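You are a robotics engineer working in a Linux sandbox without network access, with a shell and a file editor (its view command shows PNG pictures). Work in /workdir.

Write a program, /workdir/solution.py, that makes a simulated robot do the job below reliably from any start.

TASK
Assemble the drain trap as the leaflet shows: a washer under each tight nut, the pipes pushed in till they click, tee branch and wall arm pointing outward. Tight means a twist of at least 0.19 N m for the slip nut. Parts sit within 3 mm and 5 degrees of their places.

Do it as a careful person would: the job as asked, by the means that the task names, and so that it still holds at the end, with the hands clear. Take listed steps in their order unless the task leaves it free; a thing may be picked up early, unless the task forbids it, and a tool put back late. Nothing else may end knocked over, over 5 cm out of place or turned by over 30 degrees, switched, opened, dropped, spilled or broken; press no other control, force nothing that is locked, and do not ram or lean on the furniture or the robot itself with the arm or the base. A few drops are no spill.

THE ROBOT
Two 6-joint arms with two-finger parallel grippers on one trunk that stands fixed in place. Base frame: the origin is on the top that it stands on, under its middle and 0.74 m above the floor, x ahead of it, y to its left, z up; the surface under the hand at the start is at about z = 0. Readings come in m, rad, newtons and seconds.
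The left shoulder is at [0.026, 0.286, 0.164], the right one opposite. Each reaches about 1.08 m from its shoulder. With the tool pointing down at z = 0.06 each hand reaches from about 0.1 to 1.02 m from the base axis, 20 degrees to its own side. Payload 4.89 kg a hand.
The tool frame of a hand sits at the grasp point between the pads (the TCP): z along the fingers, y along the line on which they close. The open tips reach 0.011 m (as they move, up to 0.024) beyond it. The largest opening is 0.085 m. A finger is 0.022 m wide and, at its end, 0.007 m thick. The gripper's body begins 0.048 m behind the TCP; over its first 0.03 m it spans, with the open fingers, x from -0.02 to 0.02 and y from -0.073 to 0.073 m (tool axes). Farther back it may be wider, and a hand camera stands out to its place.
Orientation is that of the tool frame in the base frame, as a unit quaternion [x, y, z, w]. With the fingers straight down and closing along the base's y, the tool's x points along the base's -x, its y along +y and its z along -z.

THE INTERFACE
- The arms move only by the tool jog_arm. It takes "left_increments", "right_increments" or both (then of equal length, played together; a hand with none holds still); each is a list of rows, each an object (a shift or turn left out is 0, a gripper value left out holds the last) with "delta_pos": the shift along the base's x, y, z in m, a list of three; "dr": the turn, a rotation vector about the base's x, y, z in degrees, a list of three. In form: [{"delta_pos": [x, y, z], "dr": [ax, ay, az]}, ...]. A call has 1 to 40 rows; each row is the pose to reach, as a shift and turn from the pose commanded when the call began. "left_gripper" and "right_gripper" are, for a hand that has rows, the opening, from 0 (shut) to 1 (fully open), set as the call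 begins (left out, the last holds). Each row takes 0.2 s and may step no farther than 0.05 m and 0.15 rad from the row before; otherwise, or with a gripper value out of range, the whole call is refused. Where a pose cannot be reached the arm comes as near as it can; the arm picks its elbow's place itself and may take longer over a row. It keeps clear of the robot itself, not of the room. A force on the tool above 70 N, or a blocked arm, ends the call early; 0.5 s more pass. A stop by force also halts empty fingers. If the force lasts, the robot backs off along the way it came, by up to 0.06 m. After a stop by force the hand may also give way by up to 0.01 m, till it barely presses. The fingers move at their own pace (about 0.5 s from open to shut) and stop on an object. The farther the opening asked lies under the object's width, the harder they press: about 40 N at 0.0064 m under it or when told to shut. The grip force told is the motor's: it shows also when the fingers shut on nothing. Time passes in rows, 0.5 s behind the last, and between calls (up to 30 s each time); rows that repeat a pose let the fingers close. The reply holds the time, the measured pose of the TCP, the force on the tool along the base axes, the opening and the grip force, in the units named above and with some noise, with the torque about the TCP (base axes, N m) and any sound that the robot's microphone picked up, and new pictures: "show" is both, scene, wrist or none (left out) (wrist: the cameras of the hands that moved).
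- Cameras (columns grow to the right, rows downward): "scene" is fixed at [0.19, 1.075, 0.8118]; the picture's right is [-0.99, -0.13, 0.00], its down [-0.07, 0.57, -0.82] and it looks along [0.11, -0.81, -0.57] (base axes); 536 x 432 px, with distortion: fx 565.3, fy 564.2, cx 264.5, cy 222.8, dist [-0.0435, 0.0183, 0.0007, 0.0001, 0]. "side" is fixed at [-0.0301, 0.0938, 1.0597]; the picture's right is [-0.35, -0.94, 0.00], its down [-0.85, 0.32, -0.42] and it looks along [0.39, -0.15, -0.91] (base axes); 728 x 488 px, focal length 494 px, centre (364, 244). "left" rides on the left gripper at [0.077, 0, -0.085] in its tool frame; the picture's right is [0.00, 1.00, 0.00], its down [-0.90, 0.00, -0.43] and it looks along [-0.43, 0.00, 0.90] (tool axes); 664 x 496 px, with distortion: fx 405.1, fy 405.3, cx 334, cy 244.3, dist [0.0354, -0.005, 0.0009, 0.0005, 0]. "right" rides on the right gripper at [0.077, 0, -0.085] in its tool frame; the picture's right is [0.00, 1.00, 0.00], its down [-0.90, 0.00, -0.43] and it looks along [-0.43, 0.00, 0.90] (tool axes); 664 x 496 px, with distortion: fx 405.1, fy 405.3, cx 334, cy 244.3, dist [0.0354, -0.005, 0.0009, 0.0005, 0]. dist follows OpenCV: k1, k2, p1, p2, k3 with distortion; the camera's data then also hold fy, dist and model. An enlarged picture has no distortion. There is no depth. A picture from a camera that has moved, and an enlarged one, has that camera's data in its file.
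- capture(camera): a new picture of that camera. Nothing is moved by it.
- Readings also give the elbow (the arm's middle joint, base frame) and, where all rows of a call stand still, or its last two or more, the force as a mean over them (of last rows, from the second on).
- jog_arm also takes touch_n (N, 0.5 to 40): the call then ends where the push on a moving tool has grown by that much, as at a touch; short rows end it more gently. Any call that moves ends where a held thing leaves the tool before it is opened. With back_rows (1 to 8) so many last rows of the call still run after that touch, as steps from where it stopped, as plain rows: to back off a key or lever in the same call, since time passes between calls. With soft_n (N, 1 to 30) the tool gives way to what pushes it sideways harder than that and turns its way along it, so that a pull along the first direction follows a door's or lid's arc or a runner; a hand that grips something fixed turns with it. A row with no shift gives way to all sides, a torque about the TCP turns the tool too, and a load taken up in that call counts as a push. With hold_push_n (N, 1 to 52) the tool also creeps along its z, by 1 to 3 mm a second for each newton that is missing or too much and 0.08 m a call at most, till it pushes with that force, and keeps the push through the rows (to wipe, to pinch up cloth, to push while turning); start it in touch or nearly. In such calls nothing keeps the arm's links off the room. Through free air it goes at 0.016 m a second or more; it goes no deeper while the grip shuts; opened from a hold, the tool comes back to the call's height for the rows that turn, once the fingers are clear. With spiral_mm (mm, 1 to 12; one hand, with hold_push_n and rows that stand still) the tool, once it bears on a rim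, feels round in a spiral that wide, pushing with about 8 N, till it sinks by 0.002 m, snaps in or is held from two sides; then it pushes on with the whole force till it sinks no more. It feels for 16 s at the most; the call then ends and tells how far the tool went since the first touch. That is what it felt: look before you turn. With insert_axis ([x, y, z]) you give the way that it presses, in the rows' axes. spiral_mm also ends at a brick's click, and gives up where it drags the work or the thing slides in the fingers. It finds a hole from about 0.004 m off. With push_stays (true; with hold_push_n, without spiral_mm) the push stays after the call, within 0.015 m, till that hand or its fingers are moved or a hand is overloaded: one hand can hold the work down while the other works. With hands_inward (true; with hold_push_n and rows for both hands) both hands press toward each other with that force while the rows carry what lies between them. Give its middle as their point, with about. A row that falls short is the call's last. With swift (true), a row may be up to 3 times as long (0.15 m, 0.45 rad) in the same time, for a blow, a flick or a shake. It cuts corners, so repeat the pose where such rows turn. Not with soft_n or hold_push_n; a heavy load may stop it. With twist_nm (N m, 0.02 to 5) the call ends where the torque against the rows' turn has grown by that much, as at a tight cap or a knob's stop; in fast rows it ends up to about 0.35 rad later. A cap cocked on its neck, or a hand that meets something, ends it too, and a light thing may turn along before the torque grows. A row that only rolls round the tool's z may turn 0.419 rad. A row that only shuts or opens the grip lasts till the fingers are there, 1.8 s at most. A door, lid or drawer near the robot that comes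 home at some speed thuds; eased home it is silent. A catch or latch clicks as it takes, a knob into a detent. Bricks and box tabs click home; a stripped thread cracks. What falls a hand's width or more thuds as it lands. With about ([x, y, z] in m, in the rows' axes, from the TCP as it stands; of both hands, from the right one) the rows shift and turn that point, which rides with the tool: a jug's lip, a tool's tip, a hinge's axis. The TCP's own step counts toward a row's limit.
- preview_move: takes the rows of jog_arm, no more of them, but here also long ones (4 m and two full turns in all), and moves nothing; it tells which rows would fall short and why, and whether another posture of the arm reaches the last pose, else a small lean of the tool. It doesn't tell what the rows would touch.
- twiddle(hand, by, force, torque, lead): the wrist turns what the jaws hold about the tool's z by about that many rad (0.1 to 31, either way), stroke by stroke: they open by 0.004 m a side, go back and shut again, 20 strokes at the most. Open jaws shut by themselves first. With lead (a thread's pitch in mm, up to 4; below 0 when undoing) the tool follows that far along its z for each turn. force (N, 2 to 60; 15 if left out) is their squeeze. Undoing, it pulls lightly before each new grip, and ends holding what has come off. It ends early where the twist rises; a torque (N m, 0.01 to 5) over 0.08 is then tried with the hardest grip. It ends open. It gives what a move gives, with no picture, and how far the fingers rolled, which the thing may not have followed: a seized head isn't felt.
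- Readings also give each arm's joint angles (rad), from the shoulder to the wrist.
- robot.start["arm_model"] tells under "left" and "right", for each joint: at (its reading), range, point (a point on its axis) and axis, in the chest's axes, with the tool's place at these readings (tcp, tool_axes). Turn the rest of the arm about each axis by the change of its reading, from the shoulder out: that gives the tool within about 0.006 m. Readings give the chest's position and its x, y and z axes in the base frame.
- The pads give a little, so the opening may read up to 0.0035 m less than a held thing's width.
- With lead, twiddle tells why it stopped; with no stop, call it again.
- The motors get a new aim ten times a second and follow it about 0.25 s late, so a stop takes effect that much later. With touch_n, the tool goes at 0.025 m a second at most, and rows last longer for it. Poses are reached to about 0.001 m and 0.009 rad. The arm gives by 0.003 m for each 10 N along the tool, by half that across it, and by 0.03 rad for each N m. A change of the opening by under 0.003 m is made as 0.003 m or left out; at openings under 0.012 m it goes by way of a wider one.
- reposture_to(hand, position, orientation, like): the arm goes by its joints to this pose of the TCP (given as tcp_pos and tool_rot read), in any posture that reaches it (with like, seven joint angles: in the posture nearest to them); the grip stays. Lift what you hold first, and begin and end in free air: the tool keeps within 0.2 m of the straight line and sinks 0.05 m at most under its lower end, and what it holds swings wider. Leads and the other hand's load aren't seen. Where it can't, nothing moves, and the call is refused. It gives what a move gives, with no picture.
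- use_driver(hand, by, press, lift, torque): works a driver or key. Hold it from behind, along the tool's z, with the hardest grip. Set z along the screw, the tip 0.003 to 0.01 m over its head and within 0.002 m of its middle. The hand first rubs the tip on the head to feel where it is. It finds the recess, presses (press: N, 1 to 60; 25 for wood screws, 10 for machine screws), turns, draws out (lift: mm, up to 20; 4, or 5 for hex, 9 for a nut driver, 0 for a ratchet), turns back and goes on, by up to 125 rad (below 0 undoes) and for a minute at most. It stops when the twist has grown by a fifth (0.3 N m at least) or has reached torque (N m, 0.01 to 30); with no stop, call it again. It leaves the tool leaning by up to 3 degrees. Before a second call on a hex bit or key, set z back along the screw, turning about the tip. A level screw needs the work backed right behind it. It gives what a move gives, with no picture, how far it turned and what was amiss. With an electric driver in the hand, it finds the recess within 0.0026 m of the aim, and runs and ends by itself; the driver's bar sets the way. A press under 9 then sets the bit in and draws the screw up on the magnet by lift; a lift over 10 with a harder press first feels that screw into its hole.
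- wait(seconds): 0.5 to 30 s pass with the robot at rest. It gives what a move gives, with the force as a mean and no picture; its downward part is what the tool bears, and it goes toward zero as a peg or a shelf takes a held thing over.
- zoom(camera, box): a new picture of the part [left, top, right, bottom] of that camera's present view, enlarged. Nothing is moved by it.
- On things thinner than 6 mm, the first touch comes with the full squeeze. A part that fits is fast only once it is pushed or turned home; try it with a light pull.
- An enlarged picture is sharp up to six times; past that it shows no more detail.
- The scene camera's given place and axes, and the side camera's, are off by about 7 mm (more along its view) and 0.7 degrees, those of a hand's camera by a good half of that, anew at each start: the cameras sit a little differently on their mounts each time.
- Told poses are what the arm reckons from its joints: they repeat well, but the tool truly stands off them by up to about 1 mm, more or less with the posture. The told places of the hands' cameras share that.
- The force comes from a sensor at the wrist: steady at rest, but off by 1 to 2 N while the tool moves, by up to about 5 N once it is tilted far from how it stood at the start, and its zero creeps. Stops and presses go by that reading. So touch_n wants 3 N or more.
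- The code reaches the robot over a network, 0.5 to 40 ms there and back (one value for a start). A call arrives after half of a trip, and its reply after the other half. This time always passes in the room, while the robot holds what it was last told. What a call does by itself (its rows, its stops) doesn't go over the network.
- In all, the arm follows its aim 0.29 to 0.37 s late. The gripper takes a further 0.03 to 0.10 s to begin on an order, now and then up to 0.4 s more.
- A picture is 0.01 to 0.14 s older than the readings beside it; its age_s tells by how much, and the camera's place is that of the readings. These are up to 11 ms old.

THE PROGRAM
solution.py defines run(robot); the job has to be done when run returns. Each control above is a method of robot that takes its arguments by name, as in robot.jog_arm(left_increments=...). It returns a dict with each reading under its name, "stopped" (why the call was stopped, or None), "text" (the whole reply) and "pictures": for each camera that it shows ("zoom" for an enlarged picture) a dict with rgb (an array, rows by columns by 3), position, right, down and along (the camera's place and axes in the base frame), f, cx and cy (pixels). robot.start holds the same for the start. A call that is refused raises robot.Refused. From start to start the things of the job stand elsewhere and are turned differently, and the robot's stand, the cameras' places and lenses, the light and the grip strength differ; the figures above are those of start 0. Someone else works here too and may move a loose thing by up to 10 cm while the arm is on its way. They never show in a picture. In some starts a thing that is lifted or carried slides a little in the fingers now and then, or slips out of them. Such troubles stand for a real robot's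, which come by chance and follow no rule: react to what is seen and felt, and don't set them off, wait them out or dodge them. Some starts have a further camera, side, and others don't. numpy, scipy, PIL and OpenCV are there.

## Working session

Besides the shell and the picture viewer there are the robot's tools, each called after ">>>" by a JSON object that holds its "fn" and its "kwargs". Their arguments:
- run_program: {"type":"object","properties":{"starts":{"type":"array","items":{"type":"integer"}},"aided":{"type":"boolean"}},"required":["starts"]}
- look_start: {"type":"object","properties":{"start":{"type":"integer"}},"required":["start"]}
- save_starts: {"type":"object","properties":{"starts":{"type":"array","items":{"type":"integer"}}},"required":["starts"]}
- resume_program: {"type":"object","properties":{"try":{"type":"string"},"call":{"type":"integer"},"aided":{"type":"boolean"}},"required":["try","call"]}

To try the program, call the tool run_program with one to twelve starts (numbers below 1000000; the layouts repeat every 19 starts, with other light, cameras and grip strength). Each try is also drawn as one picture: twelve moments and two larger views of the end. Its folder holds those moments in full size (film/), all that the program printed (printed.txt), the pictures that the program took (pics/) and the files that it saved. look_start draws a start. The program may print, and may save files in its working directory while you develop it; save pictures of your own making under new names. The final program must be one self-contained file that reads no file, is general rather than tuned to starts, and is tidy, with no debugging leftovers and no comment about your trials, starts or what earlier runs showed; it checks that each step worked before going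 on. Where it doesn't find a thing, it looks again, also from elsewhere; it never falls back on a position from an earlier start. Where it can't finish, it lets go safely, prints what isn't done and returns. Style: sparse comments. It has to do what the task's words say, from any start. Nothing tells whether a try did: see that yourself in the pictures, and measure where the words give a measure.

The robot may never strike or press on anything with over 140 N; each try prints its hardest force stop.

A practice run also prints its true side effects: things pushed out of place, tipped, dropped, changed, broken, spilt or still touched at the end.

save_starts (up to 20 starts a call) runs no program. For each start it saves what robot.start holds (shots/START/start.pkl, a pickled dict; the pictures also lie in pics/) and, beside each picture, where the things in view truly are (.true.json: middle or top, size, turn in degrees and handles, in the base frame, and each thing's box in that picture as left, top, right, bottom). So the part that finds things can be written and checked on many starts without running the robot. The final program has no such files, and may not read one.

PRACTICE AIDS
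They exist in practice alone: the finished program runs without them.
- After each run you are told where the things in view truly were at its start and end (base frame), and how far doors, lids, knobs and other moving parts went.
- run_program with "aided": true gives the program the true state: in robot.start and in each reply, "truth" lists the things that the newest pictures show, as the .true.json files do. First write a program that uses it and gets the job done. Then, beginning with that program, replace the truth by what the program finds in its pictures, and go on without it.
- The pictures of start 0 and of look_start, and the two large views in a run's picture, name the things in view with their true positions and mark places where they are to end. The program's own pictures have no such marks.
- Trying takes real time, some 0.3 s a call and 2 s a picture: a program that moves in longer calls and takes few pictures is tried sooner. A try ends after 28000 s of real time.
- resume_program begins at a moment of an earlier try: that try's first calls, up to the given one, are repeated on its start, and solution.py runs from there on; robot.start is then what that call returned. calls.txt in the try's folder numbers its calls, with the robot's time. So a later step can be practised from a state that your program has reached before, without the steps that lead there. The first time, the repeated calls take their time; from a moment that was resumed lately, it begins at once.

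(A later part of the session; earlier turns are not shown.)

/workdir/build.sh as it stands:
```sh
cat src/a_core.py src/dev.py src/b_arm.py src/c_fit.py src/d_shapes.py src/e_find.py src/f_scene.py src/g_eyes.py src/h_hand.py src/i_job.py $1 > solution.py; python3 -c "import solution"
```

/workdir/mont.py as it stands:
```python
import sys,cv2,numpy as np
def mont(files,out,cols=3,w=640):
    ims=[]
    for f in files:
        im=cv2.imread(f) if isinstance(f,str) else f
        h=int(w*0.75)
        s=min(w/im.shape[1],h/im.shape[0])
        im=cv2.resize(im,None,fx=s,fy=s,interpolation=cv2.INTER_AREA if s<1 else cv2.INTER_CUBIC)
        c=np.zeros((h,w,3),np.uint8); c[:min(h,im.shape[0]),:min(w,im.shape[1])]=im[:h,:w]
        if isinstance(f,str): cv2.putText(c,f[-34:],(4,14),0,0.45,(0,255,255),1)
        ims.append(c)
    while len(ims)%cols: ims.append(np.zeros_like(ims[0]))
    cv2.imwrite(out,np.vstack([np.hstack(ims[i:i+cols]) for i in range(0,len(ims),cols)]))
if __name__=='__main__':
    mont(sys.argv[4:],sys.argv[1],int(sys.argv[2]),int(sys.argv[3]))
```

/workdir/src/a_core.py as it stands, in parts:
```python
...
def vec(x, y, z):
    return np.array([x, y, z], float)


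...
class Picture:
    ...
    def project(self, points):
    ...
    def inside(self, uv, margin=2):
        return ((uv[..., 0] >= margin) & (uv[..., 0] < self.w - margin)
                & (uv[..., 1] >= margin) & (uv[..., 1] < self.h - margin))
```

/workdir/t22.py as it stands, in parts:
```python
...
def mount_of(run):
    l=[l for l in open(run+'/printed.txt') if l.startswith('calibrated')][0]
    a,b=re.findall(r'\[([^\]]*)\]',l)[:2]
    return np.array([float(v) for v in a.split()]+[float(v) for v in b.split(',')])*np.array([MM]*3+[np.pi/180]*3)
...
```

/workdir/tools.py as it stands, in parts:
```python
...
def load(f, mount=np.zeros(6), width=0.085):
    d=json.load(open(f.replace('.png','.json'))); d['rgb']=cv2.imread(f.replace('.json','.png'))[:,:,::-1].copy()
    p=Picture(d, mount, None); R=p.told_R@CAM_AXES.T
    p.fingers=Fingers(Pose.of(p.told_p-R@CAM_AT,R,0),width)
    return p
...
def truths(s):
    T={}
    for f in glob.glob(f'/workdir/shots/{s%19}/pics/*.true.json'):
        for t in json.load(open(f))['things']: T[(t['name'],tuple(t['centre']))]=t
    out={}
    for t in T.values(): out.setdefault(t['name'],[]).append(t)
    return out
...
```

```bash
cd /workdir && cat src/i_job.py; cat t26.py; cat x3.py; cat log.sh
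```

```text
class Seat:
    """One of the three sockets, in the trap's frame, and the way that a branch in it is to point."""

    def __init__(self, x, z, outward):
        self.p, self.outward = vec(x, 0, z) * MM, outward


class Job:
    def __init__(self, robot):
        self.arm, self.spare = Arm(robot, 'left'), Arm(robot, 'right')
        self.scene = Scene(self.arm)
        self.eyes = Eyes(self.scene)
        self.hand = Hand(self.eyes)
        self.bound_for = None

    def make_room(self):
        """One hand does the work; the other waits high up, out of its way."""
        for arm in (self.arm, self.spare):
            arm.go(arm.aim.at(max(arm.aim.p[2], 0.315)), Pose([0.46, arm.side * 0.3, 0.32]))
        self.spare.go(Pose([0.46, -0.15, 0.32]), Pose([0.29, 0.02, 0.32]), Pose([0.25, -0.02, 0.55]), Pose([0.25, -0.05, 0.78], 0, (30, -30)))

    def look_round(self):
        self.scene.trap = self.eyes.find_board()
        self.eyes.calibrate()
        self.eyes.orient_trap()
        note('trap', show(self.scene.trap))  #DEV
        self.eyes.list_parts()

    def end_of(self, kind, seat):
        trap = self.scene.trap
        return Thing(kind.shape, trap.world(seat.p + kind.rest * UP), rz(trap.yaw + seat.outward))

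    def fetch(self, kind, seat):
        """Picks up a part of this kind, unless one is in the hand; one that lies on the trap goes first."""
        scene = self.scene
        self.bound_for = self.end_of(kind, seat)
        if scene.held and scene.held.kind is not kind:
            self.hand.put_down()
        if not scene.held:
            if len(scene.listed(kind)) < kind.count:
                raise Missing(kind)
            parts = [part for part in scene.loose if part.kind is kind]
            in_the_way = [part for part in parts if np.linalg.norm(part.p - self.bound_for.p) < 0.045]
            self.hand.pick(kind, in_the_way or parts, self.bound_for)

    def place(self, seat, yaws=None):
        """Sets the held part into its seat and lists it there; the fingers stay closed on it."""
        scene = self.scene
        end, yaw = self.hand.set_in(seat, yaws)
        scene.fitted.append(Thing(scene.held.kind.seated, end, rz(yaw)).within(scene.trap))
        scene.held = None
        return yaw

    def inspect(self, listed):
        """Lists a fitted part as it is seen now, and returns it."""
        scene, kind, expected = self.scene, listed.kind, listed.on(self.scene.trap)
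        for turn in (0, 50, -100):
            if turn or self.arm.aim.sideways or flat(self.arm.aim.p - expected.p) > 0.06:
                scene.look(expected.middle, 0.2, 15, self.arm.aim.yaw + turn + np.array([0, -30, 30, -70, 70, -120, 120]))
            part = self.eyes.measure(expected, (4, 4, 7 if kind.is_pipe else 4), (3, 3, 3 * kind.keyed))
            note(' placed', show(part), 'off', (part.p - expected.p) * 1e3)  #DEV
            if part.share > 0.4:
                listed.p, listed.R = scene.trap.local(part.p), scene.trap.R.T @ part.R
                return part
        if listed.fast:
            raise Shifted()
        scene.fitted.remove(listed)
        raise Missing(kind, expected)

    def unlist(self, listed):
        self.scene.fitted.remove(listed)
        self.scene.loose.append(Thing(listed.kind.shape, self.scene.trap.world(listed.p)))

    def put_on(self, kind, seat, slack):
        scene = self.scene
        if not scene.part_at(seat, kind):
            self.fetch(kind, seat)
            self.place(seat)
            self.hand.let_go()
        listed = scene.part_at(seat, kind)
        end = scene.trap.world(listed.p)
        part = self.inspect(listed)
        if flat(part.p - end) > 2 * MM or part.p[2] - end[2] > slack or part.tilt > 3.5:
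            self.unlist(listed)
            raise Trouble(f'the {kind.name} does not sit right')

    def fit_washer(self, seat):
        self.put_on(WASHER, seat, 1.7 * MM)

    def come_onto(self, part, pose_at, opening):
        """Goes over a fitted part and down to pose_at(part, yaw), or to the first touch."""
        scene, arm, columns = self.scene, self.arm, self.scene.columns(part.p)
        poses = [pose_at(part, yaw) for yaw in range(-130, 0, 20)]
        yaw = scene.reach([(abs(pose.yaw + 70) / 20 + scene.cost(pose, opening, columns), [scene.lifted(pose), pose])
                           for pose in poses], opening)[1][1].yaw
        part = self.eyes.measure(part, (6, 6, 4), (0, 0, 3 * part.kind.keyed))
        note(' onto', show(arm.pose), show(part))  #DEV
        if part.share < 0.4:
            raise Shifted()
        arm.go(pose_at(part, yaw).at(arm.aim.p[2]))
        arm.move(pose_at(part, yaw), step=0.003, touch_n=5)
        return part

    def come_round(self, nut):
        return self.come_onto(nut, lambda nut, yaw: Grip(NUT, yaw).on(Thing(None, nut.p), yaw), NUT.opening)

    def is_tight(self):
        """Tries the nut between the open fingers with a small turn in the hardest grip."""
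        arm = self.arm
        zero = arm.torque[2]
        arm.grip(NUT.width - 0.012)
        for _ in range(6):
            arm.jog([Pose(arm.aim.p, arm.aim.yaw - 1.5, arm.aim.lean)] * 3)
            note('  twist %.2f' % (arm.torque[2] - zero), arm.force, arm.width)  #DEV
            if arm.torque[2] - zero > 0.28:
                return True
        return False

    def fit_nut(self, seat):
        scene, arm = self.scene, self.arm
        if not scene.part_at(seat, WASHER):
            self.fit_washer(seat)
        if not (scene.part_at(seat, NUT) and scene.part_at(seat, NUT).fast):
            self.put_on(NUT, seat, 2.5 * MM)
        listed = scene.part_at(seat, NUT)
        nut = self.come_round(listed.on(scene.trap))
        if arm.stopped:
            raise Shifted()
        listed.fast = True
        tight = any(arm.twiddle(8.0, 3.0) and self.is_tight() for _ in range(4))
        self.hand.let_go()
        listed.p = vec(*scene.trap.local(nut.p)[:2], seat.p[2] + NUT_TIGHT)
        nut = self.inspect(listed)
        rise = listed.p[2] - seat.p[2] - NUT_TIGHT
        if tight and rise < 2.2 * MM:
            return
        if rise > 3.5 * MM:
            self.come_round(nut)
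            arm.twiddle(-8.0, -3.0)
            self.unlist(listed)
            self.hand.let_go()
        raise Trouble('the slip nut does not tighten')

    def push(self):
        """Pushes down, a little harder each time, until a click, or until the fingers slide."""
        arm = self.arm
        clicks, zero, loaded_at = arm.clicks, min(arm.force[2], 0), None
        for _ in range(30):
            arm.shift(-1.5 * MM * UP, step=0.001)
            note('  push', arm.pose.p * 1e3, arm.force)  #DEV
            if loaded_at is None and arm.force[2] - zero > 8:
                loaded_at = arm.pose.p[2]
            if arm.clicks > clicks or arm.stopped or arm.force[2] - zero > 38 or (loaded_at or 0) - arm.pose.p[2] > 0.007:
                break
        arm.move(arm.pose, step=0.004)
        return arm.clicks > clicks

    def press(self, part):
        """Presses a pipe home with the fingertips on its top."""
        kind = part.kind
        opening, along, top = (0.0, 0.006, 0.014) if kind is WALL_ARM else (kind.width - 0.014, 0.0, 0.0)

        def pose_at(part, yaw):
            return Pose(part.world([along, 0, top]) + (tip_reach(opening) - 0.002) * UP, yaw)

        self.come_onto(part, pose_at, opening)
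        clicked = self.push()
        self.arm.go(self.arm.aim.moved(0.03 * UP), step=0.01)
        self.arm.grip(kind.opening)
        return clicked

    def turn_pipe(self, listed, goal):
        """Takes a pipe that stands in its socket from the top, and turns it the way that it is to point."""
        scene, hand, kind, part = self.scene, self.hand, listed.kind, listed.on(self.scene.trap)
        part = hand.close_on(list(hand.ways_to_take(Thing(kind.seated, part.p, rz(part.yaw)), goal, np.inf)), kind)
        held, scene.held = scene.held, None
        if kind.keyed:
            self.arm.move(holding(held, Thing(None, part.p, goal.R), self.arm.aim.yaw), turn=0.04)
            listed.R = scene.trap.R.T @ held.on(self.arm.pose).R

    def fit_pipe(self, kind, seat):
        scene, hand, ready = self.scene, self.hand, False
        if kind.keyed and not scene.held:
            self.eyes.recheck_trap()
        goal = self.end_of(kind, seat)
        if not scene.part_at(seat, kind):
            self.fetch(kind, seat)
            offs = [(off, 2 * abs(off)) for off in (0, 8, -8)] + [(off, 17 + abs(off) / 8) for off in range(-120, 121, 15)]
            yaw = self.place(seat, [(goal.yaw + off, cost / (1 + 4 * hand.grip.sideways)) for off, cost in offs if kind.keyed])
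            ready = not hand.grip.sideways and (not kind.keyed or yaw == goal.yaw)
            if not ready:
                hand.let_go()
        listed = scene.part_at(seat, kind)
        if not ready:
            self.inspect(listed)
            self.turn_pipe(listed, goal)
        listed.fast |= self.push()
        hand.let_go()
        part = self.inspect(listed)
        if not listed.fast:
            listed.fast = self.press(part)
            part = self.inspect(listed)
        if part.p[2] - goal.p[2] > (2.5 if listed.fast else 0.8) * MM:
            raise Trouble(f'the {kind.name} does not click home')
        if kind.keyed and abs(wrap(part.yaw - goal.yaw)) > 4.5:
            raise Trouble(f'the {kind.name} does not point outward')

    def clear_overhang(self, seat):
        """Moves any part that the wall arm would hide from the hand to a place that another part has left."""
        scene, hand = self.scene, self.hand

        def awkwardness(part):
            with scene.supposing(self.end_of(WALL_ARM, seat)):
                return min([way[0] for way in hand.ways_to_take(part)], default=np.inf)

        self.bound_for = None
        while scene.held or (hidden := [part for part in scene.loose if part.kind is not WALL_ARM and awkwardness(part) > 8]):
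            kind = (scene.held or hidden[0]).kind
            note('hidden', kind.name)  #DEV
            homes = hand.vacant([TEE, TAILPIECE] if kind.is_pipe else [WASHER, NUT])
            costs = [awkwardness(Thing(kind.shape, vec(*home.p[:2], TRAY_FLOOR + kind.length))) for home in homes]
            if not scene.held:
                if min(costs, default=np.inf) > 8:
                    return
                hand.pick(kind, hidden[:1])
            hand.put_down(homes[int(np.argmin(costs))])

    def get_clear(self):
        """Lifts the hand over everything, with its fingers open unless they hold a part."""
        scene, arm = self.scene, self.arm
        arm.resume()
        if not self.hand.has_part() and (scene.held or scene.lifted(arm.aim).p[2] > arm.aim.p[2] + MM):
            self.hand.let_go()
        arm.go(scene.lifted(arm.aim), step=0.01)

    def recover(self, trouble, again):
        """Gets the hand clear and finds out how things stand now."""
        scene = self.scene
        if scene.held and not self.hand.has_part():
            trouble = Missing(scene.held.kind)
        self.get_clear()
        if scene.held and (again or isinstance(trouble, Missing)):
            self.hand.put_down()
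        if isinstance(trouble, Missing):
            self.arm.grip(FULL_OPEN)
            bound_for = self.bound_for if self.bound_for and self.bound_for.kind is trouble.kind else None
            self.eyes.search(trouble.kind, trouble.hint or bound_for)
        if isinstance(trouble, Shifted):
            self.eyes.recheck_trap()

    def attempt(self, step, *arguments):
        troubles = []
        while len(troubles) < 12:
            try:
                if troubles:
                    self.recover(troubles[-1], [str(trouble) for trouble in troubles[-2:-1]] == [str(troubles[-1])])
                return step(*arguments)
            except Trouble as trouble:
                note('TROUBLE t%.0f' % self.arm.reply['clock'], trouble)  #DEV
                troubles.append(trouble)
        raise troubles[-1]

    def withdraw(self):
        """Sets down what is still in the hand, and lifts the hand clear."""
        scene, arm = self.scene, self.arm
        arm.resume()
        if self.hand.has_part():
            try:
                self.hand.put_down()
            except Trouble:
                arm.move(arm.aim.at(0.02), step=0.004, touch_n=4)
                self.hand.let_go()
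        self.get_clear()
        scene.reach([(abs(yaw - arm.aim.yaw), [Pose([0.3, 0.2, 0.31], yaw)]) for yaw in range(-180, 91, 30)])


def run(robot):
    job = Job(robot)
    a, b, top = Seat(-46, 0, 180), Seat(46, 0, 0), Seat(-46, 86, 0)
    steps = [('finding the trap', job.look_round),
             ('washer on A', job.fit_washer, a), ('nut on A', job.fit_nut, a),
             ('washer on B', job.fit_washer, b), ('nut on B', job.fit_nut, b),
             ('tee', job.fit_pipe, TEE, a),
             ('room for the wall arm', job.clear_overhang, b), ('wall arm', job.fit_pipe, WALL_ARM, b),
             ('washer on the tee', job.fit_washer, top), ('nut on the tee', job.fit_nut, top),
             ('tailpiece', job.fit_pipe, TAILPIECE, top)]
    t0 = time.time()  #DEV
    try:
        job.make_room()
        while steps:
            note('== %s t%.0f real %.0f' % (steps[0][0], job.arm.reply['clock'], time.time() - t0))  #DEV
            job.attempt(*steps[0][1:])
            steps.pop(0)
    except Trouble as trouble:
        print(f'Stopped because {trouble}. Not done: ' + ', '.join(step[0] for step in steps) + '.')
    try:
        job.withdraw()
    except Trouble as trouble:
        print(f'The hand is not back at its resting place because {trouble}.')
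    note('END', len(steps), 't%.0f real %.0f' % (job.arm.reply['clock'], time.time() - t0))  #DEV
from t22 import *
from numpy.lib.stride_tricks import sliding_window_view
def sweep(pic, kind, middle, reach, count=30):
    shape = kind.fallen; cell = shape.size / 32
    F, far, k = frame_of(pic.p - middle), np.linalg.norm(pic.p - middle), int(reach / cell)
    n = k + 40
    uv = pic.project(middle + np.moveaxis(np.mgrid[-n:n + 1, -n:n + 1], 0, -1) * cell @ F[:, :2].T)
    image = sample(cv2.GaussianBlur(channels(pic), (0, 0), 0.4 * cell * pic.scale(middle)), uv)
    gx, gy = (cv2.Sobel(image, cv2.CV_32F, *d) / 8 for d in ((0, 1), (1, 0)))
    grain = np.sum((gx + 1j * gy) ** 2, -1) / (np.sum(gx * gx + gy * gy, -1) + SOFT ** 2) * pic.inside(uv)
    maps = np.array([gaussian_filter((grain * np.exp(-2j * np.pi * d / 16)).real, BLUR) for d in range(16)], np.float32)
    windows = sliding_window_view(maps, (2 * k + 1, 2 * k + 1), (1, 2))
    spins, found = np.radians(np.arange(0, 360, 6.0))[:, None], []
    for tilt in range(0, 181, 15):
        for roll in np.linspace(0, 360, int(24 * np.sin(np.radians(tilt))) * kind.keyed + 1, endpoint=False):
            R = ry(tilt) @ rz(roll)
            thing = Thing(shape, -R @ shape.middle, R)
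            points, tangents, _ = thing.edges(far * UP)
            use = np.flatnonzero(~thing.hides(far * UP, points))[::2]
            at = (points[use, 0] + 1j * points[use, 1]) * far / (far - points[use, 2]) * np.exp(1j * spins) / cell
            d = np.round((np.arctan2(tangents[use, 1], tangents[use, 0]) + spins) * 16 / np.pi + 8).astype(int) % 16
            i, j = (np.clip(np.round(v).astype(int) + 40, 0, 80) for v in (at.real, at.imag))
            w = flatw(tangents[use])
            scores = np.einsum('spij,p->sij', windows[d, i, j], (w / (w.sum() + PRIOR)).astype(np.float32))
            for s in np.argsort(-scores.max((1, 2)))[:2]:
                shift = (np.array(np.unravel_index(scores[s].argmax(), scores.shape[1:])) - k) * cell
                Q = F @ rot(spins[s, 0] * UP) @ R
                found.append((scores[s].max(), Thing(shape, middle + F[:, :2] @ shift - Q @ shape.middle, Q)))
    found.sort(key=lambda pair: -pair[0])
    return found[:count]
def flatw(t): return np.hypot(t[:,0],t[:,1])
SOFT,BLUR,PRIOR=0.02,1.0,10
CASES=[('027_start3',WALL_ARM,(.303,-.384),(955,952)),('027_start6',WALL_ARM,(.367,-.138),(832,835)),('027_start4',TEE,(.318,.366),None)]
if __name__=='__main__':
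  ims=[]
  for run,kind,xy,ns in CASES:
    run='runs/'+run; m=mount_of(run); c=vec(*xy,.04)
    pics=[load(f,m) for f in sorted(glob.glob(run+'/pics/*_left.png'))[-7:-1]]
    pics=[p for p in pics if p.inside(p.project(c),50)]
    for pic in pics[:4]:
        t0=time.time(); found=sweep(pic,kind,c+[.015,-.01,0],.04); t1=time.time()
        fits=[locate([pic],t,(),(6,6,30),(10,10,8),frame_of(pic.p-c)) for _,t in found[:12]]
        f=max(fits,key=lambda f:f.share)
        print(run[-6:],'%.1f %.1f s'%(t1-t0,time.time()-t1),' '.join('%.2f/%.2f'%(a[0],b.share) for a,b in zip(found,fits)),'|',f.middle*1e3,f.axis,f.R[:,0])
        im=draw(f.fit)[0]; u,v=pic.project(c).astype(int); im=cv2.copyMakeBorder(im,130,130,130,130,0); ims.append(cv2.resize(im[v:v+260,u:u+260],(390,390)))
  ims+=[ims[0]*0]*(-len(ims)%4)
  cv2.imwrite('m1.png',np.vstack([np.hstack(ims[i:i+4]) for i in range(0,len(ims),4)]))


_run, _jog, _init = run, Arm.jog, Job.__init__
PLAN = {}
def _job_init(self, robot):
    _init(self, robot); self.arm.job = self
    rng = np.random.default_rng(int(robot.start['pictures']['left']['rgb'].sum()) + SEED)
    for kind, p in zip(KINDS, ODDS):
        if rng.random() < p: PLAN[kind] = [int(rng.integers(0, kind.count)), int(rng.uniform(6, 62))]
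    note('PLAN', {k.name: v for k, v in PLAN.items()})
def _slip(self, poses, opening=None, **options):
    job = getattr(self, 'job', None); held = job and job.scene.held
    if held and held.kind in PLAN and not options and sum(p.kind is held.kind for p in job.scene.fitted) >= PLAN[held.kind][0]:
        n = PLAN[held.kind][1]
        if n < len(poses):
            del PLAN[held.kind]
            if n: _jog(self, poses[:n])
            _jog(self, poses[n:n + 3], held.kind.opening + 0.01)
            _jog(self, [self.aim] * 2, held.kind.width - 0.012 - 0.007 * (held.kind is TAILPIECE))
            self.stopped = 'slipped'; self.resume(); note('SLIP', held.kind.name, show(self.pose))
            return
        PLAN[held.kind][1] -= len(poses)
    _jog(self, poses, opening, **options)
Job.__init__, Arm.jog = _job_init, _slip
SEED, ODDS = 1, (1, 1, 1, 1, 1)
# log.sh run [pattern]
for d in runs/$1_start*; do echo "#### $d"; cat $(find $d -name log.txt) $d/printed.txt | grep -E "${2:-TROUBLE|SLIP|  ! |examined|spiral|hidden|END|Stopped|Error|laid}" | cut -c1-${W:-150} | head -${N:-45}; done
```

```bash
cd /workdir && cp -r src src_v4 && bash build.sh && cat tools.py t22.py sim.py t21.py ed.py drop.py && ls runs | tr '\n' ' '
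```

```text
import json,sys,glob,os,pickle
import numpy as np, cv2
exec(open('/workdir/src/a_core.py').read())
def load(f, mount=np.zeros(6), width=0.085):
    d=json.load(open(f.replace('.png','.json'))); d['rgb']=cv2.imread(f.replace('.json','.png'))[:,:,::-1].copy()
    p=Picture(d, mount, None); R=p.told_R@CAM_AXES.T
    p.fingers=Fingers(Pose.of(p.told_p-R@CAM_AT,R,0),width)
    return p
def ray(p,uv):
    n=(np.array(uv,float)-p.c)/p.f
    if p.dist is not None:
        n=cv2.undistortPoints(np.array([[uv]],float),np.array([[p.f[0],0,p.c[0]],[0,p.f[1],p.c[1]],[0,0,1]]),p.dist)[0,0]
    return unit(p.R@np.array([*n,1]))
def tri(*obs):
    A=np.zeros((3,3));b=np.zeros(3)
    for p,uv in obs:
        d=ray(p,uv);M=np.eye(3)-np.outer(d,d);A+=M;b+=M@p.p
    return np.linalg.solve(A,b)
def onplane(p,uv,ax,val):
    d=ray(p,uv); return p.p+d*(val-p.p[ax])/d[ax]
for f in ('c_fit','d_shapes','e_find'): exec(open(f'/workdir/src/{f}.py').read())
def unwrap(pic,c,axis,r0,r1,h=0,n=720,res=0.05):
    F=frame_of(axis); a=np.linspace(0,2*np.pi,n,endpoint=False); r=np.arange(r0,r1,res*MM)
    out=np.cos(a)[:,None]*F[:,0]+np.sin(a)[:,None]*F[:,1]
    return sample(pic.rgb,pic.project(c+h*F[:,2]+r[:,None,None]*out[None]))
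def truths(s):
    T={}
    for f in glob.glob(f'/workdir/shots/{s%19}/pics/*.true.json'):
        for t in json.load(open(f))['things']: T[(t['name'],tuple(t['centre']))]=t
    out={}
    for t in T.values(): out.setdefault(t['name'],[]).append(t)
    return out
def draw(fit, k=None, zoom=1):
    out=[]; i=0
    for s in fit.sights:
        im=np.clip((s.pic.rgb/255.)**0.7*255,0,255).astype(np.uint8)[:,:,::-1].copy()
        g=fit.good[i:i+len(s.uv)]; i+=len(s.uv)
        prev=[o for o in out if o[0] is s.pic]
        if prev: im=prev[0][1]
        else: out.append((s.pic,im))
        for uv,ok in zip(s.uv,g): cv2.circle(im,tuple(int(v*16) for v in uv),22,(0,255,0) if ok else (255,0,255),-1,cv2.LINE_AA,4)
    return [o[1] for o in out]
def parts(fit):
    b=np.concatenate([s.thing.shape.block[s.use] for s in fit.sights])
    return ' '.join('%d:%d/%d'%(k,fit.good[b==k].sum(),(b==k).sum()) for k in np.unique(b))
from mont import mont
np.set_printoptions(suppress=True,linewidth=200,precision=2)
from tools import *
import re,time
def mount_of(run):
    l=[l for l in open(run+'/printed.txt') if l.startswith('calibrated')][0]
    a,b=re.findall(r'\[([^\]]*)\]',l)[:2]
    return np.array([float(v) for v in a.split()]+[float(v) for v in b.split(',')])*np.array([MM]*3+[np.pi/180]*3)
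if __name__=='__main__':
  exec(open('src/h_hand.py').read().split('class Hand')[0])
  run='runs/025_start4'; m=mount_of(run); ims=[]
  for n,w in ((307,.0501),(399,.0483),(401,.0483)):
    pic=load(f'{run}/pics/{n}_zoom.png',m,w); pose=pic.fingers.pose
    g=Grip(TEE,90,65).held; 
    if (g.R[:,0])[1]<0: g=Grip(TEE,-90,65).held
    g=Thing(TEE.fallen,g.p,g.R).on(pose); y=pose.R[:,1]; piv=pose.world([0,0,.011])
    axes = np.stack([unit(np.cross(y, UP)), y, unit(np.cross(np.cross(y, UP), y))], 1)
    res=[]; t0=time.time()
    for a in np.arange(-110,111,10):
        R=rot(y*np.radians(a)); t=Thing(g.shape,piv+R@(g.p-piv),R@g.R)
        f=locate([pic],t,(),(10,1.5,10),(0.7,6,6),axes); res.append((f.share,a,f))
    print(n,' '.join('%d:%.2f'%(a,s) for s,a,f in res),time.time()-t0)
    f=max(res,key=lambda r:r[0])[2]; print(f.p*1e3,f.tilt,f.yaw,f.within(pose).p*1e3,parts(f.fit)); ims.append(draw(f.fit)[0])
  cv2.imwrite('m1.png',np.hstack([cv2.resize(i,(520,390)) for i in ims]))
from tools import *
import solution as S
class R: pass
def job(s):
    r=R(); r.start=pickle.load(open(f'shots/{s}/start.pkl','rb')); j=S.Job(r); sc=j.scene; T=truths(s); t=T['clamped trap bend'][0]
    sc.trap=S.Thing(S.BARE_TRAP,[*t['centre'][:2],.118],rz(t['yaw']))
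    for k,n in ((S.WASHER,'slip washer'),(S.NUT,'slip nut'),(S.TEE,'baffle tee'),(S.WALL_ARM,'wall arm'),(S.TAILPIECE,'tailpiece')):
        for t in T[n]:
            p=np.array(t['centre'])+{S.TEE:0.0135,S.WALL_ARM:-0.058}.get(k,0)*heading(t['yaw']); p[2]=.004+k.length
            sc.loose.append(S.Thing(k.shape,p,rz(t['yaw']+180*(k is S.TEE))))
    return j
from sim import *
import sys
MM=.001
A,B,T=S.Seat(-46,0,180),S.Seat(46,0,0),S.Seat(-46,86,0)
def upto(j,kind):
    sc=j.scene; sc.homes=list(sc.loose)
    seq=[(S.WASHER,A),(S.NUT,A),(S.WASHER,B),(S.NUT,B),(S.TEE,A),(S.WALL_ARM,B),(S.WASHER,T),(S.NUT,T),(S.TAILPIECE,T)]
    for k,seat in seq:
        sc.loose.remove(next(p for p in sc.loose if p.kind is k))
        if k is kind: return seat
        e=j.end_of(k,seat); e.shape=k.seated; e.p[2]-=0.006*(k is S.NUT); sc.fitted.append(e.within(sc.trap))
class Got(Exception): pass
if __name__=='__main__':
  for s in range(19):
    out=[]
    for kind in (S.TEE,S.WALL_ARM,S.TAILPIECE):
        j=job(s); seat=upto(j,kind); sc=j.scene; goal=j.end_of(kind,seat); j.hand.kind=kind
        def reach(options,opening=None): raise Got(min([o[0] for o in options],default=np.inf))
        sc.reach=reach; j.arm.width=kind.width
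        for pitch in (55,65,75,90):
          for off in ((90,-90) if kind.keyed else (0,)):
            sc.held=S.Grip(kind,off,pitch).held
            offs=[(off, 2 * abs(off)) for off in (0, 8, -8)] + [(off, 17 + abs(off) / 8) for off in range(-120, 121, 15)]
            try: j.hand.bring(goal.p,[(goal.yaw+o,c/5) for o,c in offs if kind.keyed],0)
            except Got as g: out.append('%3.0f'%min(g.args[0],999))
        out.append('|')
    print('%2d'%s,' '.join(out))
def sub(f,a,b,n=1):
    f='src/'+f+'.py'; s=open(f).read(); assert s.count(a)>=1,(f,a); assert n==0 or s.count(a)==n,(f,a,s.count(a)); open(f,'w').write(s.replace(a,b))
def between(f,a,b,new):
    f='src/'+f+'.py'; s=open(f).read(); assert s.count(a)==1,(f,a,s.count(a)); i=s.index(a); j=s.index(b,i+1) if b else len(s); open(f,'w').write(s[:i]+new+s[j:])
from tools import *
import solution as S
def P(d):
    p=S.Picture.__new__(S.Picture); p.__dict__.update(d); h=d['hand']; p.fingers=S.Fingers(S.Pose(h[0],h[1],h[2]),h[3]); p.channels=None; return p
def D(s):
    d=pickle.load(open(f'/workdir/runs/023_start{s}/drop.pkl','rb'))
    d['before']=[P(x) for x in d['before']]; d['after']=[P(x) for x in d['after']]; d['close']=[[P(x) for x in c] for c in d['close']]
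    return d
def save(ims,name,cols,w):
    fs=[]
    for i,im in enumerate(ims):
        f=f'/tmp/_m{i}.png'; cv2.imwrite(f,im); fs.append(f)
    os.system(f'python3 /workdir/mont.py {name} {cols} {w} '+' '.join(fs))
def bgr(p): return np.clip((p.rgb/255.)**0.7*255,0,255).astype(np.uint8)[:,:,::-1].copy()
002_start0 003_start0 004_start12 005_start0 006_start0 007_start0 008_start0 008_start1 008_start12 008_start4 008_start9 009_start0 010_start0 011_start0 012_start0 013_start0 014_start0 015_start0 016_start0 017_start0 018_start0 019_start1 019_start12 019_start16 019_start17 020_start12 021_start12 021_start13 021_start2 021_start3 022_start10 022_start11 022_start14 022_start15 022_start2 022_start3 022_start5 022_start6 022_start7 022_start8 023_start0 023_start1 023_start11 023_start4 023_start5 023_start9 024_start0 024_start1 024_start4 024_start9 025_start1 025_start2 025_start4 025_start9 026_start4 027_start1 027_start3 027_start4 027_start5 027_start6 027_start7 
```

```bash
cd /workdir && timeout 500 python3 t26.py
```

```text
start3 1.4 1.2 s 0.71/1.00 0.66/0.60 0.66/1.00 0.65/0.90 0.64/0.59 0.64/0.64 0.63/0.56 0.62/0.45 0.62/0.56 0.62/0.77 0.62/0.55 0.60/0.62 | [ 303.65 -383.2    50.72] [-0.38 -0.62  0.69] [-0.17 -0.69 -0.71]
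start3 1.3 1.2 s 0.70/1.00 0.68/0.54 0.65/1.00 0.64/0.48 0.64/0.54 0.60/0.63 0.60/1.00 0.60/0.40 0.60/0.36 0.59/0.39 0.59/0.50 0.59/0.39 | [ 303.26 -384.28   47.31] [-0.38 -0.61  0.7 ] [-0.17 -0.7  -0.7 ]
start6 1.4 1.2 s 0.63/0.46 0.63/0.97 0.60/0.65 0.60/0.40 0.60/0.44 0.59/0.94 0.58/0.40 0.58/0.46 0.57/0.34 0.57/0.98 0.56/0.45 0.55/0.58 | [ 369.07 -139.82   38.08] [0.53 0.03 0.85] [ 0.83 -0.23 -0.51]
start6 1.3 1.1 s 0.45/0.90 0.43/0.46 0.42/0.32 0.41/0.90 0.41/0.33 0.40/0.36 0.40/0.39 0.40/0.22 0.40/0.73 0.40/0.21 0.40/0.45 0.40/0.46 | [ 369.28 -140.62   39.77] [0.51 0.02 0.86] [ 0.84 -0.23 -0.49]
start6 1.3 0.9 s 0.50/0.32 0.45/0.36 0.45/0.24 0.45/0.34 0.44/0.56 0.43/0.37 0.43/0.42 0.42/0.31 0.42/0.37 0.42/0.20 0.42/0.33 0.42/0.36 | [ 349.   -160.97   43.5 ] [-0.9   0.43 -0.04] [ 0.18  0.3  -0.94]
start6 1.3 0.9 s 0.56/0.73 0.56/0.63 0.55/0.58 0.54/0.60 0.54/0.64 0.54/0.41 0.53/0.52 0.53/0.54 0.51/0.71 0.51/0.81 0.51/0.53 0.50/0.42 | [ 360.24 -143.79   40.4 ] [-0.17  0.26  0.95] [ 0.94 -0.24  0.24]
start4 2.2 1.2 s 0.50/0.42 0.49/0.39 0.48/0.50 0.45/0.34 0.43/0.57 0.43/0.34 0.43/0.51 0.42/0.46 0.42/0.34 0.42/0.35 0.42/0.33 0.42/0.50 | [316.85 365.77  45.21] [ 0.11 -0.04  0.99] [-0.17 -0.98 -0.02]
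start4 2.2 1.2 s 0.41/0.47 0.36/0.43 0.34/0.44 0.33/0.45 0.33/0.43 0.33/0.41 0.33/0.33 0.32/0.44 0.31/0.45 0.31/0.41 0.31/0.36 0.31/0.61 | [317.53 367.08  58.74] [ 0.07  0.12 -0.99] [-0.18 -0.98 -0.13]
```

```bash
cd /workdir && cat > t27.py <<'E'
from t22 import *
run='runs/027_start4'; m=mount_of(run); c=vec(.318,.366,.06); ims=[]
fs=sorted(glob.glob(run+'/pics/*.png'),key=lambda f:int(os.path.basename(f).split('_')[0]))
for f in fs[-130:]:
    try: p=load(f,m)
    except Exception as e: continue
    if p.inside(p.project(c),40) and 'zoom' in f: ims.append(f)
print(len(ims),ims[-12:])
mont_=' '.join(ims[-12:][::2])
os.system('python3 mont.py m1.png 3 440 '+mont_)
E
python3 t27.py
```

```text
0 []Traceback (most recent call last):
  File "/workdir/mont.py", line 15, in <module>
    mont(sys.argv[4:],sys.argv[1],int(sys.argv[2]),int(sys.argv[3]))
    ~~~~^^^^^^^^^^^^^^^^^^^^^^^^^^^^^^^^^^^^^^^^^^^^^^^^^^^^^^^^^^^^
  File "/workdir/mont.py", line 13, in mont
    cv2.imwrite(out,np.vstack([np.hstack(ims[i:i+cols]) for i in range(0,len(ims),cols)]))
                    ~~~~~~~~~^^^^^^^^^^^^^^^^^^^^^^^^^^^^^^^^^^^^^^^^^^^^^^^^^^^^^^^^^^^^
    return _nx.concatenate(arrs, 0, dtype=dtype, casting=casting)
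           ~~~~~~~~~~~~~~~^^^^^^^^^^^^^^^^^^^^^^^^^^^^^^^^^^^^^^^
ValueError: need at least one array to concatenate
```

View /workdir/m1.png

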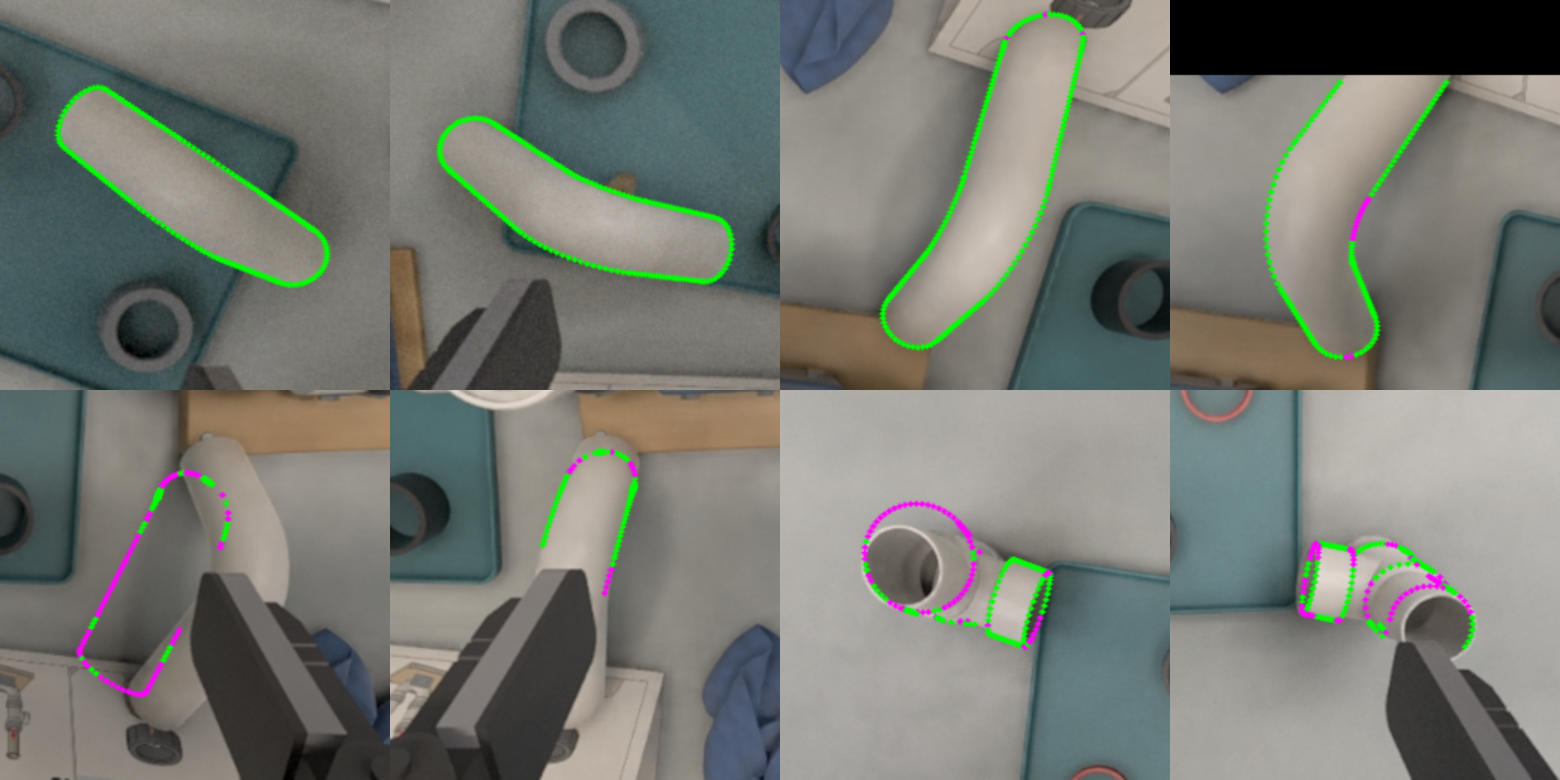

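```bash
cd /workdir && python3 - <<'E'
from tools import *
for s in range(19):
    T=truths(s)
    print(s,' | '.join('%s %s %s y%.0f'%(n[:9],np.round(np.array(t['centre'])*100).astype(int),np.round(np.array(t['size'])*100).astype(int),t['yaw']) for n,ts in T.items() for t in ts[:1] if n not in('slip washer','slip nut','baffle tee','wall arm','tailpiece','clamped trap bend')))
E
ls shots/5/pics; python3 mont.py m1.png 2 700 shots/5/pics/*scene.png shots/6/pics/*scene.png $(ls shots/5/pics/*right.png shots/6/pics/*right.png)
```

```text
000_left.json
000_left.png
000_left.true.json
000_right.json
000_right.png
000_right.true.json
000_scene.json
000_scene.png
000_scene.true.json
000_side.json
000_side.png
000_side.true.jsonTraceback (most recent call last):
  File "<stdin>", line 4, in <module>
  File "<stdin>", line 4, in <genexpr>
KeyError: 'size'
```

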